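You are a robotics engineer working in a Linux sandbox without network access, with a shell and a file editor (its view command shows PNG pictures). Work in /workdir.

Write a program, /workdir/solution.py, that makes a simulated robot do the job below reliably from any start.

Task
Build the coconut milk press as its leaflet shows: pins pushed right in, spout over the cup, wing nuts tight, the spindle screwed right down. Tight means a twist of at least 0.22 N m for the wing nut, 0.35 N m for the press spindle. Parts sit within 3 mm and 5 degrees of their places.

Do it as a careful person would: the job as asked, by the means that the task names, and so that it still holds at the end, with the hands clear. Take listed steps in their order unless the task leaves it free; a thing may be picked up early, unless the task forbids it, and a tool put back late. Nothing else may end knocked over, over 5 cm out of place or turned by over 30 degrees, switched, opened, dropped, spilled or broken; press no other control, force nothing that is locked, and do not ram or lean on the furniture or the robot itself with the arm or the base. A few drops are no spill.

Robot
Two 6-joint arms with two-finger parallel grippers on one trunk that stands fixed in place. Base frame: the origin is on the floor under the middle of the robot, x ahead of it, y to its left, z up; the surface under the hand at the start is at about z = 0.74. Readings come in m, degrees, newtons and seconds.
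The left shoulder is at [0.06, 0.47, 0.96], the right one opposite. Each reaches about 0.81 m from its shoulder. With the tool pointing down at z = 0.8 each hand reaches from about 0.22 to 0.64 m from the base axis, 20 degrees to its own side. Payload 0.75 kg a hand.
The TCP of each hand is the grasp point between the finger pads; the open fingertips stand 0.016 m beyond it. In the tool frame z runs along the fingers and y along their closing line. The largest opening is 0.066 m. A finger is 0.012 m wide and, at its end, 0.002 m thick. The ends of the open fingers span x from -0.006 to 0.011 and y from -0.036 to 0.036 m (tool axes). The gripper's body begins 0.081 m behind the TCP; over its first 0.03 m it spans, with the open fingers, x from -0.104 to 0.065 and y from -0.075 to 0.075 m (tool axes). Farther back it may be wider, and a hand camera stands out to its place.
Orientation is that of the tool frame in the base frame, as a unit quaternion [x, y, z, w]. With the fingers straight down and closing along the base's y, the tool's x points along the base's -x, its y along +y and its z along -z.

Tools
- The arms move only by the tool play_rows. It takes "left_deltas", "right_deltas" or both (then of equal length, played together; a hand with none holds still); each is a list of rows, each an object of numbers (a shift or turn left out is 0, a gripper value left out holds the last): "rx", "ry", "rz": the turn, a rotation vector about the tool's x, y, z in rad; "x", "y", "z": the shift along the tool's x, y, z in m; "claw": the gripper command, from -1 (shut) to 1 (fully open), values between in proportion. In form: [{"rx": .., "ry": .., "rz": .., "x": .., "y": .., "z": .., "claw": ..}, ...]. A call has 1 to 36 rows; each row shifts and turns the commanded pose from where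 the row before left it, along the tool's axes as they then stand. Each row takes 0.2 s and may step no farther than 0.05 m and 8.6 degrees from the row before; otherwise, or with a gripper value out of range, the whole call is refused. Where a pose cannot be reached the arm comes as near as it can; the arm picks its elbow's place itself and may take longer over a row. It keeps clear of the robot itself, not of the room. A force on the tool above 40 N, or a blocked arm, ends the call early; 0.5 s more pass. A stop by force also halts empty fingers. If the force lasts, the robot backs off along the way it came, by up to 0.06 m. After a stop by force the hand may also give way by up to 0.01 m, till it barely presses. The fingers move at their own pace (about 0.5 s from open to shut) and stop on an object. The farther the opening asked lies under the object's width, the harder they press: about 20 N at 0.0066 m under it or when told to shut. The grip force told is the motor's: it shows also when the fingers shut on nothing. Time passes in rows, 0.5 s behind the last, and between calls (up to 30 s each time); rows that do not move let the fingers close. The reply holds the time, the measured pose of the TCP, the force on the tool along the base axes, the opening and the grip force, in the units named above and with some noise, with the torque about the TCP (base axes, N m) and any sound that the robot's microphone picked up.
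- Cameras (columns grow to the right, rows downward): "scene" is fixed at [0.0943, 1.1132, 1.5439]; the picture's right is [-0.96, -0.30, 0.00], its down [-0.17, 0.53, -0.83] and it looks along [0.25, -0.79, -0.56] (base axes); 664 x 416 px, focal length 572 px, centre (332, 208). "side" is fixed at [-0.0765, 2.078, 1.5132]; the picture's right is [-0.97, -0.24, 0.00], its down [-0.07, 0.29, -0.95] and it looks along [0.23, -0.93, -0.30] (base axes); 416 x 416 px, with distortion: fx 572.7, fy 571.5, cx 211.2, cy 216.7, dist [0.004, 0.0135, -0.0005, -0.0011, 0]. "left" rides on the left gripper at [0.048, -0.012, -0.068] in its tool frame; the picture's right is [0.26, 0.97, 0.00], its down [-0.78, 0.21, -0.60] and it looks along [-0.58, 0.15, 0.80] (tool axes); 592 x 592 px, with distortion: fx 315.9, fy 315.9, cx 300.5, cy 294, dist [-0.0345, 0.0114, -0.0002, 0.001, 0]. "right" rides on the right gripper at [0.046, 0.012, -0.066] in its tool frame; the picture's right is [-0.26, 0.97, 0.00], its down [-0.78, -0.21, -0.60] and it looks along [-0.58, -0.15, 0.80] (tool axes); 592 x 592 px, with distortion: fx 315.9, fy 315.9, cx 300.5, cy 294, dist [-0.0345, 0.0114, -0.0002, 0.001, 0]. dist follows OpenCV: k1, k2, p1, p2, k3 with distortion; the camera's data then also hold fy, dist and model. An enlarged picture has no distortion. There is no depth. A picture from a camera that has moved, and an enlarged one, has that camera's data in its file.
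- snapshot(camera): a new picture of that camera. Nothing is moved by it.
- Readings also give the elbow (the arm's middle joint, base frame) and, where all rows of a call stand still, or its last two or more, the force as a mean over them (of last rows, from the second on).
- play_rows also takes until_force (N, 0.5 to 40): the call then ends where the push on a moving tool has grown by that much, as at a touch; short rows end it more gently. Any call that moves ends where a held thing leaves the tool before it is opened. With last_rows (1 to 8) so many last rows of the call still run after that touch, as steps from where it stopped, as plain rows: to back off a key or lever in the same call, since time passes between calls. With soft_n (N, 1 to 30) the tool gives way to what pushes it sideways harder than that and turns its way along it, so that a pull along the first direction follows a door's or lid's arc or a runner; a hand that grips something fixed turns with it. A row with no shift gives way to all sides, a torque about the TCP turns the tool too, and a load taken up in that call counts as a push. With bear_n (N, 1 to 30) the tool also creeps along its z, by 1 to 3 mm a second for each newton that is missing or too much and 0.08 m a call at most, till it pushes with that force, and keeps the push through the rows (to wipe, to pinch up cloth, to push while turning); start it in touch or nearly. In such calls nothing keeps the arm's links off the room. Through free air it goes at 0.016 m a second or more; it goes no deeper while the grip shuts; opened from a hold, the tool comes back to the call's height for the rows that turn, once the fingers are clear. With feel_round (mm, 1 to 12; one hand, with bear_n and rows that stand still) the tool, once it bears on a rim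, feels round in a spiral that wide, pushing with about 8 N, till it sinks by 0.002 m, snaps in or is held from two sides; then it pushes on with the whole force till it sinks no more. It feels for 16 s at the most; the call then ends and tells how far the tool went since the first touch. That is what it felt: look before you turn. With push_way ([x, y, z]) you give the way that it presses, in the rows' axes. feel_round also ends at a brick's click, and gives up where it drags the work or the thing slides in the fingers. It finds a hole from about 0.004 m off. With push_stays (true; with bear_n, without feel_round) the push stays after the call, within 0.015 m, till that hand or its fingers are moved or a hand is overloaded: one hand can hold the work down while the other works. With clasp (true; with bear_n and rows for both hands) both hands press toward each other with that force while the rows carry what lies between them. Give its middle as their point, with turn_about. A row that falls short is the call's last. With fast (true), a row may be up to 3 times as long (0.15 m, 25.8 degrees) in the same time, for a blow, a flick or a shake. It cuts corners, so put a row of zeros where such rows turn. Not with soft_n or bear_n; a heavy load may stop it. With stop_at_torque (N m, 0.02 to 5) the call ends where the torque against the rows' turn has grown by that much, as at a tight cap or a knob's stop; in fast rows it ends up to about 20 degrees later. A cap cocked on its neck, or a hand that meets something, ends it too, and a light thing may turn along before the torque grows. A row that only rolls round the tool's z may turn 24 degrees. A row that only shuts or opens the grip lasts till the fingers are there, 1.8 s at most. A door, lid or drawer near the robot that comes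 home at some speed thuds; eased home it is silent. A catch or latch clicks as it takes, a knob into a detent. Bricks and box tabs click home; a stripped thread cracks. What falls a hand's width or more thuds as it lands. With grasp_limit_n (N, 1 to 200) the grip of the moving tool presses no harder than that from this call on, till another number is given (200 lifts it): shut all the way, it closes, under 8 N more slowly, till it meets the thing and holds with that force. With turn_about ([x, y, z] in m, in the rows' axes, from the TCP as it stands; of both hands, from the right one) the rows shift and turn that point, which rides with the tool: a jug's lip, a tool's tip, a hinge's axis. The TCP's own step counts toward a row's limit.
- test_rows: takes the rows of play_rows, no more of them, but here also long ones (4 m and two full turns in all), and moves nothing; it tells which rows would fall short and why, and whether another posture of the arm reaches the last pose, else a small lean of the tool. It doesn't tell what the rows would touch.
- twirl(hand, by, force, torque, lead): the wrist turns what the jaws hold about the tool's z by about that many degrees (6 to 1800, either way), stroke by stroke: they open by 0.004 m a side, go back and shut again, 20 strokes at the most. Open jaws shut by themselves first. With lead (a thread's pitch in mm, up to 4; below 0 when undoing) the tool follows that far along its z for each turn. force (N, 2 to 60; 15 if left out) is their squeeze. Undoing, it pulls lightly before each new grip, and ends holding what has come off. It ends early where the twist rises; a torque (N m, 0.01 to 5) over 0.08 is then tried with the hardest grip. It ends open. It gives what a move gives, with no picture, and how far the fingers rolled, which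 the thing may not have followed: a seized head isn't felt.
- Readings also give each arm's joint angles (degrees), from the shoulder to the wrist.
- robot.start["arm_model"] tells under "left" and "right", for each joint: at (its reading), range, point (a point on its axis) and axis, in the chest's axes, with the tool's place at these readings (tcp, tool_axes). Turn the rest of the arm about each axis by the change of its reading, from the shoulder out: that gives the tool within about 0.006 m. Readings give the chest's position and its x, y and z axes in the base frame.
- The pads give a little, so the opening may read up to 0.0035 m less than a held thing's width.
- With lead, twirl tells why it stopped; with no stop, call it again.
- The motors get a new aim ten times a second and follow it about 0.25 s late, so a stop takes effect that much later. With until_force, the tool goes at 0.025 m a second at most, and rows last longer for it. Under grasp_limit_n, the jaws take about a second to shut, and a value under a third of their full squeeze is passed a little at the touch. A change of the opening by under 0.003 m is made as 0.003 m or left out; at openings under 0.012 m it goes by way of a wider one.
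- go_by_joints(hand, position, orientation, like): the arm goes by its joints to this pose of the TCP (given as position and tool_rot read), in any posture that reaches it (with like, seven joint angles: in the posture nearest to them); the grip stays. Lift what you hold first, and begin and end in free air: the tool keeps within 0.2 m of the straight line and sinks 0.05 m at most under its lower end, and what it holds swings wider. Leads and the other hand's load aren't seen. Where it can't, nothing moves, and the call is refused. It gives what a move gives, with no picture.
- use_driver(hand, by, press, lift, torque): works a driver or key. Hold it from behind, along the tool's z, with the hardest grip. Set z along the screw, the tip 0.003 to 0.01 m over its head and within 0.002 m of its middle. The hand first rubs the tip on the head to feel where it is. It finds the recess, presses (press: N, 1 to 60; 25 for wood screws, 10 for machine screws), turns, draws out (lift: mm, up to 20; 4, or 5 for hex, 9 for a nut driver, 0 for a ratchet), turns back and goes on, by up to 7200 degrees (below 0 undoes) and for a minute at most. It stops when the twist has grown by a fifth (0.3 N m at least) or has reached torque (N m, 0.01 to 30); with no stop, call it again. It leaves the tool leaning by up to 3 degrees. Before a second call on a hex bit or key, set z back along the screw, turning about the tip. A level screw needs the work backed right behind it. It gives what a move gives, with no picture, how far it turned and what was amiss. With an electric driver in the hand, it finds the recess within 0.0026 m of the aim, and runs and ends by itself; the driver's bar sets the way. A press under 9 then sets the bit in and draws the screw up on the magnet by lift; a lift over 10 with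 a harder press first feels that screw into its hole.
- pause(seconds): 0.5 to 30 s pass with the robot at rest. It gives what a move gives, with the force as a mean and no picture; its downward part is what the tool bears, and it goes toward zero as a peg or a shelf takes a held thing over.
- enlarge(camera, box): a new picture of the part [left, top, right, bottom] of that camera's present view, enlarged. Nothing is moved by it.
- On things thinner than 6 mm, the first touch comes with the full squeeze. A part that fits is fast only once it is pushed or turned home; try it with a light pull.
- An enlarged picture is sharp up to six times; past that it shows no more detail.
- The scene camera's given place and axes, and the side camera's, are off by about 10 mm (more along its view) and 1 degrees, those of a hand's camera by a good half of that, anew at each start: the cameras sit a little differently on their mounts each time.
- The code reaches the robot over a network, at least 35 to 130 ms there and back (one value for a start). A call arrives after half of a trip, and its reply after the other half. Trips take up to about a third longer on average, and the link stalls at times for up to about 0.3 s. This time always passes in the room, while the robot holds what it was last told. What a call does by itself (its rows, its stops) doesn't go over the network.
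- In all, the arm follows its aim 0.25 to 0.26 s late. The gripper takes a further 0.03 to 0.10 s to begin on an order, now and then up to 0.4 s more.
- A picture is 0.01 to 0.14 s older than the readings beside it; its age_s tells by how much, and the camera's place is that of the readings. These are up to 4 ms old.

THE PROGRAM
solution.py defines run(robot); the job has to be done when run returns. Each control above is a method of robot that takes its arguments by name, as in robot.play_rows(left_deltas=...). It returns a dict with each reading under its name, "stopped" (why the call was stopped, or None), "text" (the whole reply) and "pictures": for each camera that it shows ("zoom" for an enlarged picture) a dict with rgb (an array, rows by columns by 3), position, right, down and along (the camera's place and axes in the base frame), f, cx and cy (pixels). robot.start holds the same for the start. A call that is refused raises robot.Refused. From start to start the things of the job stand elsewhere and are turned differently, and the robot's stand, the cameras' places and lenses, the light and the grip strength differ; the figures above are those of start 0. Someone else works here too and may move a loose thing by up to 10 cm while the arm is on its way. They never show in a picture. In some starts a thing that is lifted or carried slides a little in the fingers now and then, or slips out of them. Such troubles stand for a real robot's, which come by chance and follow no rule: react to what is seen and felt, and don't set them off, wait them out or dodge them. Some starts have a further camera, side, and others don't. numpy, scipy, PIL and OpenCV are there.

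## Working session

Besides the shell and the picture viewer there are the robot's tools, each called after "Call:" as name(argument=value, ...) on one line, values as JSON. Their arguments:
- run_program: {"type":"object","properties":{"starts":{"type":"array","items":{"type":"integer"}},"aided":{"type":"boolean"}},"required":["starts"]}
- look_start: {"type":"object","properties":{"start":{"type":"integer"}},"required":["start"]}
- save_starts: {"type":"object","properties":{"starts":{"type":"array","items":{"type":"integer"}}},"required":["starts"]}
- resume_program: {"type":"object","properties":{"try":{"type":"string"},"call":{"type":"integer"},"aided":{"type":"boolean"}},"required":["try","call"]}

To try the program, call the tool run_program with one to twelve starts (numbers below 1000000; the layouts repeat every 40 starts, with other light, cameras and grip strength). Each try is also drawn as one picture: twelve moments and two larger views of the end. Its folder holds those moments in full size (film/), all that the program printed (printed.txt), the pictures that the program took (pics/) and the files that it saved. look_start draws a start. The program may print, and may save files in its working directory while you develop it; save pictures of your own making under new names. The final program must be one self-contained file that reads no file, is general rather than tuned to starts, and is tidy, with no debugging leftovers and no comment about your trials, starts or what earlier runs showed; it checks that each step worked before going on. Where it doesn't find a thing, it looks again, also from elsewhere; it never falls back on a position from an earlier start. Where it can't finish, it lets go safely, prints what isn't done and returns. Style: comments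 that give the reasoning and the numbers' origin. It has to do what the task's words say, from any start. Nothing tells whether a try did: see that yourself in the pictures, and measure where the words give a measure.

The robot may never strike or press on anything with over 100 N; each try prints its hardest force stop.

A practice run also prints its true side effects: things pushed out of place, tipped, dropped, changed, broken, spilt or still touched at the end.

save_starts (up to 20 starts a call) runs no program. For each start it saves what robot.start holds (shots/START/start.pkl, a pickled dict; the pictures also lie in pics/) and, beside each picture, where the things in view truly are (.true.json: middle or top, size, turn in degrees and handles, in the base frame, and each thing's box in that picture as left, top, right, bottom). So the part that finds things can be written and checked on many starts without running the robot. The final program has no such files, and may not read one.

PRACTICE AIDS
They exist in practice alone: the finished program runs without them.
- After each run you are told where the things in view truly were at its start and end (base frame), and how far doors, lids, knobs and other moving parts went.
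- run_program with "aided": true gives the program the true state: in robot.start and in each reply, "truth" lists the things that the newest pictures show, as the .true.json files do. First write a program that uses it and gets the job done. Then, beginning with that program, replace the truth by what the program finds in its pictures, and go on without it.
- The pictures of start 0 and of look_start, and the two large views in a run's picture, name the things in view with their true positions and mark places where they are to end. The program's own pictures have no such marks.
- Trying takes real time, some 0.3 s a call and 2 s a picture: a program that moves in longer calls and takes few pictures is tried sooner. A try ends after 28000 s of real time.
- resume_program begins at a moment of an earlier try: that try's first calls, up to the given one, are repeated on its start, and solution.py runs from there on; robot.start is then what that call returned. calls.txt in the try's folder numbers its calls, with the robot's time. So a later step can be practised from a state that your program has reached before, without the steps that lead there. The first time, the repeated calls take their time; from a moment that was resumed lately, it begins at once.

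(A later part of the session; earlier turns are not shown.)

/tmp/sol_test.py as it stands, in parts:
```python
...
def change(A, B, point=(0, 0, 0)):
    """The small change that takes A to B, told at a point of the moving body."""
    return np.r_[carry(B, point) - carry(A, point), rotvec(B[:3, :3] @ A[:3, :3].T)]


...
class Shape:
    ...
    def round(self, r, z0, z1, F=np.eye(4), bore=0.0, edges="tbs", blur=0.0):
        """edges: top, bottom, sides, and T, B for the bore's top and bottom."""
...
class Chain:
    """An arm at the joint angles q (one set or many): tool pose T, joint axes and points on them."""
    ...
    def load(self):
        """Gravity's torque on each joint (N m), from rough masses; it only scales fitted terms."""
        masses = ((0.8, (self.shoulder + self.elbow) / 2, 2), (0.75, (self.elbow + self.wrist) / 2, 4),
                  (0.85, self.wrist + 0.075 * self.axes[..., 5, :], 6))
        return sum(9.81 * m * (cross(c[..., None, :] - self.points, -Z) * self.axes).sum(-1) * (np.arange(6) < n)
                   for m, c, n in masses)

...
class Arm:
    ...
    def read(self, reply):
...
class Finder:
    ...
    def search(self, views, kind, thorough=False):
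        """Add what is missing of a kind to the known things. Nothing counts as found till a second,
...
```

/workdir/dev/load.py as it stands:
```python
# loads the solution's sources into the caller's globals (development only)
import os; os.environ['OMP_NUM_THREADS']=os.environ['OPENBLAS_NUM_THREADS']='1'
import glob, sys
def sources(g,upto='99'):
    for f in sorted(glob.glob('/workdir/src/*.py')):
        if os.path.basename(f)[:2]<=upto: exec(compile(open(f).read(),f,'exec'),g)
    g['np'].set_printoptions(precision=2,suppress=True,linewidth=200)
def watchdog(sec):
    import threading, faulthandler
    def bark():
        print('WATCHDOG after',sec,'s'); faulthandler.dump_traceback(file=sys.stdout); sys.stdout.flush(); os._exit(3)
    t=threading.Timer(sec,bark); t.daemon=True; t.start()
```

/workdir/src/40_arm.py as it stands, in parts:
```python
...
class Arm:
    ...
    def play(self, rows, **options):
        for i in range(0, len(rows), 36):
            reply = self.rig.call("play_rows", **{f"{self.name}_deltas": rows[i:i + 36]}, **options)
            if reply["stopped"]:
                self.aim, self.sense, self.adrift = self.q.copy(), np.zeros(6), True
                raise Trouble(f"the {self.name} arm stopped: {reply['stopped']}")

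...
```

```bash
cd /workdir/dev; export OMP_NUM_THREADS=1 OPENBLAS_NUM_THREADS=1; cat > t9.py <<'E'
from tap import *
import re,glob
np.set_printoptions(precision=1,suppress=True,linewidth=200)
for run in sys.argv[1:] if 0 else ['035_start%d'%s for s in (15,16,19,20,21,22)]:
    D=pickle.load(open('/workdir/runs/%s/data.pkl'%run,'rb')); L=open('/workdir/runs/%s/log.txt'%run).read()
    stops=dict(re.findall(r'STOP (\d+) stopped in (row \d+ .{30})',L)); end=int(re.search(r'checkpoint tow call (\d+)',L)[1])
    print(run)
    for k,(c,m,a) in enumerate(D):
        if c>end or m!='play_rows': continue
        for i,(aim,q,f,mo) in enumerate(a):
            sh=np.array([.06,.47*(1-2*i),.96]); A,B=Chain(sh,aim).T,Chain(sh,q).T; d=change(B,A); B0=Chain(sh,D[k-1][2][i][1]).T
            if norm(d[:3])>.035 and norm(aim-D[k-1][2][i][0])>1e-6: print(' ',c,HANDS[i],'lead %.0f mm %.1f deg'%(norm(d[:3])/MM,norm(d[3:])/DEG),(aim-q)/DEG,'moved',change(B0,B)[:3]/MM,'F',f,stops.get(str(c),'')[:7])
E
sed -i '1a import sys' t9.py; python t9.py; grep -h -i "block" /workdir/runs/0*/printed.txt | head -3
```

```text
035_start15
  93 right lead 99 mm 5.3 deg [  9.1 -10.4  18.3   0.1  -5.   16.2] moved [-89.7  -1.2 -11.8] F [-3.5 -7.2  0.9] row 11 
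  118 right lead 183 mm 5.2 deg [18.5  0.4 -0.9 -1.6  0.7 22.9] moved [-17.6   5.4   0.2] F [-5.3 -8.4 -0.5] row 10 
  139 left lead 57 mm 6.2 deg [-5.7 -0.7  1.  -0.6  2.  -0.3] moved [-86.9  35.8   1.8] F [20.  -2.5  3.3] 
  140 left lead 65 mm 6.8 deg [-6.5 -0.4  0.6 -0.8  2.3 -0.6] moved [-4.3 -0.4  0. ] F [21.9 -1.   4.3] 
  141 left lead 66 mm 7.1 deg [-6.7 -0.1  0.1 -0.9  2.2 -0.3] moved [-8.3 -1.7 -0.3] F [18.9  3.2  4.6] 
  160 right lead 48 mm 3.5 deg [ 4.1 -2.3  1.   2.   0.2  0.5] moved [-14.3   0.5  -2.8] F [16.1  2.6 -4.1] 
035_start16
  101 left lead 181 mm 4.3 deg [-19.9  -4.6   6.4   1.4  -2.2 -17.8] moved [-24.6  -6.5   0.1] F [-8.   3.8 -0.1] row 11 
  121 left lead 174 mm 6.1 deg [-19.   -2.7   3.1   0.3  -1.1 -14.1] moved [-19.8  -7.   -0. ] F [-7.9  4.  -0.8] row 11 
  141 left lead 154 mm 5.7 deg [-17.   -2.3   2.7   0.3  -1.  -12.4] moved [-17.4  -6.3   0.3] F [-6.5  3.8  0. ] row 10 
  163 left lead 154 mm 7.6 deg [-15.6  -1.3   0.7  -3.4  -0.8  -7.3] moved [-10.6  -6.4  -0.1] F [-6.6  3.4 -2.7] row 10 
  182 left lead 138 mm 5.3 deg [-14.2  -2.5   2.9  -3.1  -1.4  -8.5] moved [-14.6  -4.6  -0.2] F [-7.5  3.6 -2.4] row 10 
  201 left lead 135 mm 9.0 deg [-13.4   1.3  -2.6  -3.6   0.2  -3.6] moved [-0.4  0.2  0.1] F [-1.9  2.8  0.3] row 8 (
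035_start19
  73 left lead 68 mm 7.5 deg [-6.7 -0.9  1.1 -0.8  1.8  0.2] moved [-132.4   31.5   -0. ] F [19.4  1.8  0. ] 
  74 left lead 68 mm 7.5 deg [-6.9 -0.4  0.1 -0.4  2.  -0.4] moved [-12.3  -3.9   0.3] F [17.   6.   2.6] 
  75 left lead 75 mm 8.1 deg [-7.7  0.7 -0.4 -0.5  1.8 -0.4] moved [0.3 0.2 0.4] F [11.  16.2  8.8] row 4 (
035_start20
  92 left lead 156 mm 3.9 deg [-17.4  -6.9  11.9   9.5  -2.1 -28. ] moved [-54.7   6.4  -0.1] F [-10.4   9.7   2.5] row 15 
  113 left lead 125 mm 2.9 deg [-13.8  -4.    6.4   5.3  -1.2 -16.1] moved [-39.7   2.6   0.3] F [-9.3  7.8  1.9] row 13 
  133 left lead 107 mm 5.9 deg [-10.7  -2.6   3.4  -1.5  -0.9  -4.8] moved [-31.5  -1.8   0.3] F [-8.   6.8 -0.8] row 13 
  154 left lead 95 mm 5.4 deg [-9.  -0.3 -0.9 -3.2  0.5 -3.2] moved [-16.9  -9.    0.3] F [-6.3  6.7 -2. ] row 12 
  167 left lead 155 mm 34.2 deg [  3.8  29.9 -34.6  -9.2   4.  -25.1] moved [89.2 32.2 -6.2] F [-2.7  4.6 -0.9] 
  175 left lead 68 mm 5.1 deg [-6.5 -0.9  0.2 -2.6  0.6 -0.9] moved [-21.1  -8.9   0.1] F [16.4  3.4  2.9] 
  176 left lead 71 mm 5.7 deg [-6.7  0.4 -0.4 -3.   0.5 -0.3] moved [-4.5 -1.9 -0. ] F [11.9 14.4  9. ] 
035_start21
  71 right lead 162 mm 12.8 deg [14.3 -6.  10.3  3.5 -3.9 -2. ] moved [-21.9  -2.    0.4] F [-8.9 -5.8  0. ] row 10 
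  91 right lead 54 mm 4.1 deg [ 5.3 -1.   1.4  1.6  0.9  0.9] moved [-73.5 -43.6   0.2] F [17.3  4.7  2.6] 
  92 right lead 65 mm 5.0 deg [ 6.4 -0.3  1.2  2.1  0.7  1.1] moved [-1.7 -0.2 -0.1] F [19.5  0.4  5.3] 
  93 right lead 78 mm 6.2 deg [7.6 0.4 0.9 2.6 0.8 1. ] moved [ 0.2 -1.   0. ] F [23.1  0.1  8.5] row 4 (
035_start22
  87 right lead 81 mm 5.5 deg [  8.2  -8.9  17.4  -5.3 -11.4  15.1] moved [-93.5   3.2  -1.1] F [-1.3 -0.1  0.2] row 13 
  111 right lead 96 mm 3.7 deg [10.2 -2.7  3.5 -1.5 -0.5  8.4] moved [-64.2  -6.8  -0.8] F [-7.8 -6.9  1.3] row 17 
  132 right lead 53 mm 5.0 deg [ 5.2 -1.   0.6  1.9  1.2 -0.3] moved [-53.7  -5.7   0. ] F [18.2  3.4  0.3] 
  133 right lead 58 mm 5.6 deg [ 5.7 -0.1 -0.   2.3  1.3 -0.4] moved [-0.1  0.1 -0.1] F [16.5 -2.9  4.3] 
  134 right lead 64 mm 6.1 deg [ 6.2  0.2 -0.   2.7  1.2 -0.4] moved [-0.1  0.1  0. ] F [14.2 -8.7  4.6] 
  135 right lead 69 mm 6.5 deg [ 6.7  0.1  0.1  3.   0.9 -0.5] moved [-0.3  0.2 -0. ] F [ 12.7 -11.6   5.7] 
  136 right lead 73 mm 6.8 deg [ 7.1 -0.3  0.3  3.2  0.5 -0.5] moved [-1.3  0.3  0.2] F [18.  -8.   6.3] 
  156 right lead 49 mm 4.2 deg [ 4.8 -1.1 -0.7  2.3 -0.4  0.3] moved [-12.9  13.9  -1.1] F [  6.  -11.5   1. ] 
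tap.Trouble: the right arm stopped: stopped in row 5 (right hand): the arm was blocked; the commanded pose is now the measured one
Trouble: the right arm stopped: stopped in row 4 (right hand): the arm was blocked; the commanded pose is now the measured one.
```

```bash
cd /workdir; export OMP_NUM_THREADS=1 OPENBLAS_NUM_THREADS=1; python - <<'E'
import pickle,numpy as np
np.set_printoptions(precision=2,suppress=True,linewidth=200)
D=pickle.load(open('runs/035_start15/data.pkl','rb'))
for c,m,a in D:
    if 850<=c<=866: print(c,m,np.degrees(a[1][0][5]).round(1),np.degrees(a[1][1]),a[1][2],a[1][3])
E
dev/lg 035_start18 "^## left nut" | cut -c1-150 | head -120
```

```text
850 enlarge 103.3 [ 53.08  36.82  56.26  -1.21  81.7  103.  ] [ 1.3  4.2 -2. ] [-0.01  0.1  -0.09]
851 play_rows 48.1 [53.06 37.75 58.64 -1.41 78.57 48.1 ] [0.7 0.4 2. ] [-0.05  0.02 -0.04]
852 play_rows 120.0 [ 53.4   37.76  59.46  -1.5   77.67 119.2 ] [3.8 5.3 2.8] [-0.11 -0.03  0.1 ]
853 play_rows 103.7 [ 53.4   37.38  55.98  -1.4   81.98 103.4 ] [ 0.3  0.2 -3.5] [ 0.12 -0.01  0.01]
854 enlarge 103.7 [ 53.4   37.38  55.98  -1.4   81.98 103.4 ] [ 0.3  0.2 -3.5] [ 0.12 -0.01  0.01]
855 play_rows -110.6 [  53.31   37.26   58.79   -1.59   78.71 -110.7 ] [4.7 5.7 1.7] [-0.01  0.05 -0.07]
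856 play_rows 120.0 [ 53.7   37.15  59.94  -1.1   77.36 119.1 ] [ 3.7  8.  -0.9] [ 0.02 -0.01  0.17]
857 play_rows 103.6 [ 53.13  37.02  56.42  -1.19  81.66 103.3 ] [-1.2  0.1 -3. ] [ 0.08 -0.01 -0.09]
858 enlarge 103.6 [ 53.13  37.02  56.42  -1.19  81.66 103.3 ] [-1.2  0.1 -3. ] [ 0.08 -0.01 -0.09]
859 play_rows -123.6 [  53.07   36.86   59.11   -1.41   78.33 -123.9 ] [3.  5.  2.1] [-0.01  0.04 -0.09]
860 play_rows 120.0 [ 54.43  36.84  59.83  -0.79  77.76 119.  ] [-2.7 -0.8 -0.7] [ 0.09 -0.07  0.11]
861 play_rows 103.5 [ 52.81  36.69  56.31  -1.2   81.72 102.9 ] [-3.3 -3.7 -2.7] [ 0.08  0.02 -0.1 ]
862 enlarge 103.5 [ 52.81  36.69  56.31  -1.2   81.72 102.9 ] [-3.3 -3.7 -2.7] [ 0.08  0.02 -0.1 ]
863 enlarge 103.5 [ 52.8   36.65  56.28  -1.21  81.87 102.99] [-3.3 -3.7 -2.7] [ 0.08  0.02 -0.1 ]
864 play_rows 102.5 [ 52.56  36.67  56.34  -1.11  82.05 102.2 ] [1.5 4.5 2.2] [-0.03 -0.04 -0.08]
865 play_rows 102.5 [ 52.56  36.67  56.54  -1.11  82.06 102.2 ] [2.55 3.88 1.73] [ 0.    0.09 -0.08]
866 play_rows 101.8 [ 52.3   36.58  50.62  -0.9   88.73 101.4 ] [-7.5 -9.3 -2.4] [ 0.06 -0.03 -0.1 ]
## left nut
left nut plan 1.29 True ('right', ([0. , 0. , 7.5]), 17.8, 5, 40, ([0.49, 0.04, 0.91])) 0.1s
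 v145 hover 0.71 [ 2.94 2.69 -0.16 -0.06 -0.89 0.38]
 width 15.9 of 17.8 [-0.73 -0.12 -0.43 -0.35 0.25 0.12]
 lined up, doubt 0.25 [-4.63 3.91 -9.81 0.12 0.86 1.62]
 F 0 short 0.4 [-0.27 0.1 ] [6.3 4.1 0.1]
 thread: short -0.9 rise 1.1 [-1.1 -3.4 -7.6]
 fork left lean 18 cost 2.02
 z 929.9
 stroke [-1.19 0.14 1.66] twist 0.13
 z 929.1
 stroke [-2.48 -1.23 -1.19] twist 0.08
 z 928.3
 stroke [-1.34 -0.1 1.52] twist 0.15
 z 927.7
 stroke [ 0.26 -0.41 -0.57] twist 0.14
 z 927.3
 stroke [-1.29 0.11 -0.14] twist 0.17
 z 926.5
 stroke [-1.81 -0.41 -2.45] twist 0.10
 z 926.0
 stroke [-1.52 -0.58 -3.63] twist 0.08
 z 925.5
 stroke [-1.38 -0.86 2.53] twist 0.09
 z 925.1
 stroke [-1.4 -1.44 -0.15] twist 0.13
 z 924.3
 stroke [-1.87 0.75 -2.12] twist 0.11
 z 923.4
 stroke [-3.54 1.01 -8.62] twist 0.11
 z 923.6
 stroke [-2.13 0.07 -2.44] twist 0.11
 z 922.6
 STOP 778 stopped in row 20 (left hand): the torque grew by the amount asked; the commanded pose is now the measured one
 roll 116 twist 0.25
 roll 123 twist 0.62
 stroke [-1.06 0.11 -2.04] twist 0.11
 STOP 781 stopped in row 3 (left hand): the held thing left the tool; the commanded pose is now the measured one
Trouble: the left arm stopped: stopped in row 3 (left hand): the held thing left the tool; the commanded pose is now the measured one.
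 fork left lean 15 cost 1.81
 z 922.2
 stroke [ -1.07 0.35 -13.68] twist 0.12
 z 922.0
 stroke [ -1.39 -0.21 -14.53] twist 0.12
 z 922.0
 stroke [ -1.96 0.67 -16.09] twist 0.12
 z 922.0
 stroke [ -2.1 0.94 -19. ] twist 0.12
 z 922.0
 stroke [ -1.5 0.51 -14.44] twist 0.12
 z 922.2
 stroke [ -1.72 0.34 -17.96] twist 0.12
 z 922.0
 stroke [ -1.24 -0.58 -10.86] twist 0.12
 z 922.0
 stroke [ -2.54 0.25 -17.05] twist 0.12
 z 922.0
 stroke [ -1.56 -0.04 -14.59] twist 0.12
 z 922.3
 stroke [ -1.72 0.09 -18.71] twist 0.12
 z 921.9
 stroke [ -2.65 0.96 -20.7 ] twist 0.12
 z 922.1
 stroke [ -2.14 0.35 -16.1 ] twist 0.12
 z 922.2
 stroke [ -2.53 0.37 -18.83] twist 0.12
 z 922.1
 stroke [ -2.08 0.03 -11.62] twist 0.12
 z 922.3
 stroke [ -2.42 -0.09 -18.1 ] twist 0.12
 z 922.6
 stroke [ -2.32 -0.18 -16.8 ] twist 0.12
 z 922.9
 stroke [ -2.24 0.71 -16.99] twist 0.12
 z 922.5
 stroke [ -1.73 0.34 -15.11] twist 0.12
 z 922.2
 stroke [ -3.33 0.91 -19.21] twist 0.12
 z 922.0
 stroke [ -2.74 -0.04 -16.47] twist 0.12
 z 922.1
 stroke [ -2.42 0.14 -13.49] twist 0.12
Trouble: the wing nut doesn't sit right.
left nut plan 0.10 True ('left', ([ 0., 0., 19.]), 41.5, 30, 30, ([0.49, 0.04, 0.91])) 0.0s
 v183 hover 0.76 [ 0.89 -0.5 -0.03 0.09 -0.07 0.31]
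 width 40.5 of 41.5 [-0.91 0.07 -0.08 -0.17 0.08 0.1 ]
 lined up, doubt 0.36 [ 0.03 0.02 8.85 -0.15 -0.63 0.88]
 F 0 short -8.8 [-0.04 -0.09] [-4. 4.7 0. ]
 STOP 868 stopped in row 12 (left hand): the held thing left the tool; the commanded pose is now the measured one
Trouble: the left arm stopped: stopped in row 12 (left hand): the held thing left the tool; the commanded pose is now the measured one.
left nut plan 0.10 True ('left', ([ 0., 0., 19.]), 41.5, 30, 30, ([0.49, 0.04, 0.91])) 0.0s
 v188 hover 0.32 [-2.93 -3.49 -7.69 -0.58 0.71 0.62]
Trouble: the wing nut isn't where it was seen.
wing nut 0.4s []
wing nut 0.6s [(0.34, [301, 55, 750]), (0.27, [301, 57, 750]), (0.21, [298, 55, 749]), (0.2, [304, 50, 755]), (0.2, [294, 45, 751])]
wing nut 8.3s [(0.34, [301, 55, 750]), (0.34, [301, 55, 750]), (0.32, [301, 55, 750]), (0.21, [466, 52, 762]), (0.16, [463, 50, 761])]
wing nut 1.9s [(0.32, [245, -41, 754]), (0.3, [252, -28, 748]), (0.29, [245, -41, 754]), (0.29, [245, -41, 754]), (0.28, [245, -41, 754])]
wing nut 5.8s [(0.44, [308, 74, 752]), (0.43, [309, 144, 755]), (0.43, [309, 166, 754]), (0.42, [309, 141, 752]), (0.41, [308, 66, 752])]
wing nut 58.7s [(0.43, [308, 73, 751]), (0.43, [309, 166, 754]), (0.43, [308, -28, 754]), (0.42, [309, 144, 752]), (0.42, [309, 141, 752])]
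wing nut 76.8s [(0.77, [514, -456, 749]), (0.52, [514, -460, 748]), (0.39, [297, 660, 749]), (0.39, [276, -6, 750]), (0.38, [250, 190, 753])]
 v209 close wing nut 0.79 [ 513.91 -456.41 750.52] tilt 105
left nut plan 3.43 False ('right', ([0. , 0. , 6.65]), 13.3, 22, 10, ([ 0.42, -0.39, 0.76])) 2.1s
 v210 hover 0.76 [ 4.25 -0.01 2.63 -1.24 0.41 -0.58]
 width 12.6 of 13.3 [-0.98 -0.09 1.01 -0.04 0.3 -0.16]
 v212 close wing nut 0.84 [ 429.28 -402.12 754.43] tilt 90
 put down 0.84 [ -0.51 -0.58 -1.95 113.85 -137.34 0.34]
left nut plan 2.83 False ('right', ([ 0., 0., 19.]), 41.5, 1, 0, ([ 0.42, -0.39, 0.76])) 3.7s
 v213 hover 0.82 [ 0.44 1.45 1.01 0.25 -1.64 -0.24]
 width 40.5 of 41.5 [-0.4 -1.18 0.29 -0.12 0.48 -0.14]
 v215 close wing nut 0.84 [ 428.61 -402.49 754.22] tilt 90
 put down 0.84 [-1.23 -0.68 -0.87 0.01 1.73 0.7 ]
left nut plan 2.86 False ('right', ([ 0., 0., 19.]), 41.5, 1, 0, ([ 0.42, -0.39, 0.76])) 3.5s
 v216 hover 0.83 [ 0.24 1.31 0.86 0.1 -1.42 -0.31]
 width 40.5 of 41.5 [-0.93 -0.15 0.72 -0.05 0.47 0.15]
 v218 close wing nut 0.83 [ 428.66 -403.81 754.42] tilt 91
 put down 0.83 [ -1.15 -1.24 -0.46 115.26 -137.01 0.06]
left nut plan 2.75 False ('right', ([ 0., 0., 19.]), 41.5, 1, 0, ([ 0.42, -0.39, 0.76])) 3.5s
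 v219 hover 0.83 [ 0.16 1.23 0.81 -0.59 -1.29 -0.2 ]
 width 40.5 of 41.5 [-0.64 -1.07 0.06 0.05 0.34 -0.09]
 v221 close wing nut 0.81 [ 430.61 -401.62 754.2 ] tilt 90
```

```bash
cd /workdir; export OMP_NUM_THREADS=1 OPENBLAS_NUM_THREADS=1; python - <<'E'
import pickle,numpy as np
np.set_printoptions(precision=1,suppress=True,linewidth=200)
D=pickle.load(open('runs/035_start18/data.pkl','rb'))
for c,m,a in D:
    if 772<=c<=800: print(c,m[:7],np.degrees(a[0][0]),np.degrees(a[0][0]-a[0][1]),a[0][2],a[0][3])
E
V=1 dev/lg 035_start18 "STOP 778" | head -16 | cut -c1-130; dev/mo o5 035_start18 160 161 162 163 164 188
```

```text
772 enlarge [ -45.2   38.7   46.     1.3   73.4 -122.9] [-0.1 -3.4 -0.5 -0.2 -0.4 -0.5] [-5.2  5.8 -3. ] [ 0.  -0.1 -0.1]
773 play_ro [ -45.2   39.7   51.3    1.3   68.5 -109.5] [-0.1 -2.5  0.1  0.  -0.1 -0.1] [ 1.6 -1.6  1.8] [0.1 0.  0. ]
774 play_ro [-45.2  39.7  51.3   1.3  68.5 120. ] [ 0.1 -2.8 -0.3 -0.2  0.1  0.7] [ 3.1 -3.6  2.4] [0.1 0.2 0.1]
775 play_ro [-44.8  38.1  46.2   1.3  73.3 104.3] [ 0.5 -4.1 -1.  -0.4  0.2 -0.2] [ 0.   0.2 -3.7] [-0.1 -0.   0. ]
776 enlarge [-44.8  38.1  46.2   1.3  73.3 104.3] [ 0.5 -4.1 -1.  -0.4  0.2 -0.2] [ 0.   0.2 -3.7] [-0.1 -0.   0. ]
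777 play_ro [ -44.8   39.8   51.3    1.3   68.4 -108.1] [ 0.4 -2.3 -0.2 -0.1  0.  -0.4] [ 1.6 -1.9  2.5] [ 0.1  0.  -0. ]
778 play_ro [-44.8  39.8  51.3   1.3  68.4 120. ] [ 0.4 -2.7 -0.3  0.1 -0.2  6. ] [-5.   4.9 -1.6] [-0.  -0.1  0. ]
779 play_ro [-45.2  42.5  51.6   1.2  68.6 117. ] [-0.  -0.   0.  -0.  -0.1  1.4] [-3.5  3.2 -1.7] [-0.2  0.1  0.2]
780 play_ro [-45.2  42.5  51.6   1.2  68.6 125. ] [-0.1 -0.   0.   0.3 -0.1  1.6] [-2.1  0.5  0.6] [-0.1  0.1  0.6]
781 play_ro [-45.2  38.2  46.    1.4  73.3 108.4] [-0.1 -2.3 -5.6  0.3  5.   0.5] [ 3.7 -2.9  0.9] [0.1 0.1 0. ]
782 play_ro [-44.9  37.4  50.9   1.1  68.3 108. ] [ 0.2 -0.9 -0.7 -0.  -0.1  0.1] [ 2.  -2.  -1.7] [-0.   0.   0.1]
783 play_ro [-44.9  37.4  50.9   1.1  68.3 108. ] [ 0.2 -0.8 -0.7 -0.  -0.  -0. ] [ 2.5 -3.1 -1.7] [0.  0.1 0.1]
784 play_ro [-44.8  31.2  50.4   1.1  72.  108.1] [ 0.2 -1.3 -0.1 -0.1 -0.5 -0.1] [-0.7 -0.1 -4. ] [-0.1  0.  -0.1]
785 play_ro [-44.8  31.2  50.4   1.1  72.  108.1] [ 0.2 -1.2 -0.1 -0.3 -0.6 -0. ] [ 0.3 -0.1 -3.4] [-0.1 -0.1 -0.1]
786 go_by_j [-44.8  31.2  50.4   1.1  72.  108.1] [ 0.2  0.4  0.  -0.2 -0.5 -0.1] [ 1.7 -1.4 -3.1] [-0.1  0.   0.1]
787 play_ro [ -45.3   43.    39.6    1.3   78.9 -106.8] [-0.2 -0.8 -0.8  0.  -0.4 -0.6] [-9.9  9.8 -3.3] [-0.  -0.1 -0.1]
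788 enlarge [ -45.3   43.    39.6    1.3   78.9 -106.8] [-0.2 -0.8 -0.8  0.  -0.4 -0.6] [-9.9  9.8 -3.3] [-0.  -0.1 -0.1]
789 play_ro [ -45.1   42.3   46.3    1.4   73.4 -109.4] [-0.  -1.3 -0.1  0.1 -0.2 -0.1] [ 5.1 -5.   1.7] [ 0.   0.1 -0. ]
790 play_ro [ -45.1   42.5   40.4    1.4   78.5 -124.3] [-0.  -1.2 -0.4 -0.1 -0.3 -0.3] [-5.1  4.9 -1.9] [-0.  0. -0.]
791 enlarge [ -45.1   42.5   40.4    1.4   78.5 -124.3] [-0.  -1.2 -0.4 -0.1 -0.3 -0.3] [-5.1  4.9 -1.9] [-0.  0. -0.]
792 play_ro [ -45.1   42.3   46.3    1.4   73.4 -109.1] [-0.1 -1.3  0.   0.  -0.3  0. ] [ 5.4 -4.4  2.1] [0.  0.  0.1]
793 play_ro [ -45.1   42.5   40.4    1.4   78.5 -124.1] [-0.  -1.2 -0.7  0.  -0.4 -0.5] [-6.9  6.3 -2.9] [-0.  -0.1 -0.1]
794 enlarge [ -45.1   42.5   40.4    1.4   78.5 -124.1] [-0.  -1.2 -0.7  0.  -0.4 -0.5] [-6.9  6.3 -2.9] [-0.  -0.1 -0.1]
795 play_ro [ -45.1   42.3   46.3    1.4   73.4 -109.1] [-0.1 -1.3  0.2  0.1 -0.2  0. ] [ 3.9 -4.3  3.1] [0.1 0.  0.1]
796 play_ro [ -45.1   42.5   40.4    1.4   78.5 -124.1] [-0.1 -1.1 -1.8  0.1  0.6 -0.6] [-5.   5.1 -3.5] [-0.  -0.  -0.1]
797 enlarge [ -45.1   42.5   40.4    1.4   78.5 -124.1] [-0.1 -1.1 -1.8  0.1  0.6 -0.6] [-5.   5.1 -3.5] [-0.  -0.  -0.1]
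798 play_ro [ -45.1   42.2   46.5    1.4   73.3 -109.1] [-0.  -1.4  1.   0.  -0.9  0.2] [ 3.6 -3.   2.3] [0.1 0.1 0. ]
799 play_ro [ -45.1   42.4   40.7    1.4   78.4 -124.3] [-0.1 -1.3 -1.2  0.1  0.  -0.5] [-5.2  4.4 -3.2] [-0.  -0.1 -0.1]
800 enlarge [ -45.1   42.4   40.7    1.4   78.4 -124.3] [-0.1 -1.3 -1.2  0.1  0.  -0.5] [-5.2  4.4 -3.2] [-0.  -0.1 -0.1]
 STOP 778 stopped in row 20 (left hand): the torque grew by the amount asked; the commanded pose is now the measured one
 roll 116 twist 0.25
 roll 123 twist 0.62
 stroke [-1.06 0.11 -2.04] twist 0.11
 STOP 781 stopped in row 3 (left hand): the held thing left the tool; the commanded pose is now the measured one
Trouble: the left arm stopped: stopped in row 3 (left hand): the held thing left the tool; the commanded pose is now the measured 
 fork left lean 15 cost 1.81
 v162 left wing nut 0.75 share 0.87 [ 0.26 2.15 0.09 0.05 -0. 2.74]
 z 922.2
 stroke [ -1.07 0.35 -13.68] twist 0.12
 v163 left wing nut 0.67 share 0.87 [-0.03 -0.04 -0.22 0.17 0.08 -0.15]
 z 922.0
 stroke [ -1.39 -0.21 -14.53] twist 0.12
 v164 left wing nut 0.67 share 0.87 [ 0.06 0.07 -0.04 0.15 0.19 0.01]
 z 922.0
 stroke [ -1.96 0.67 -16.09] twist 0.12
```

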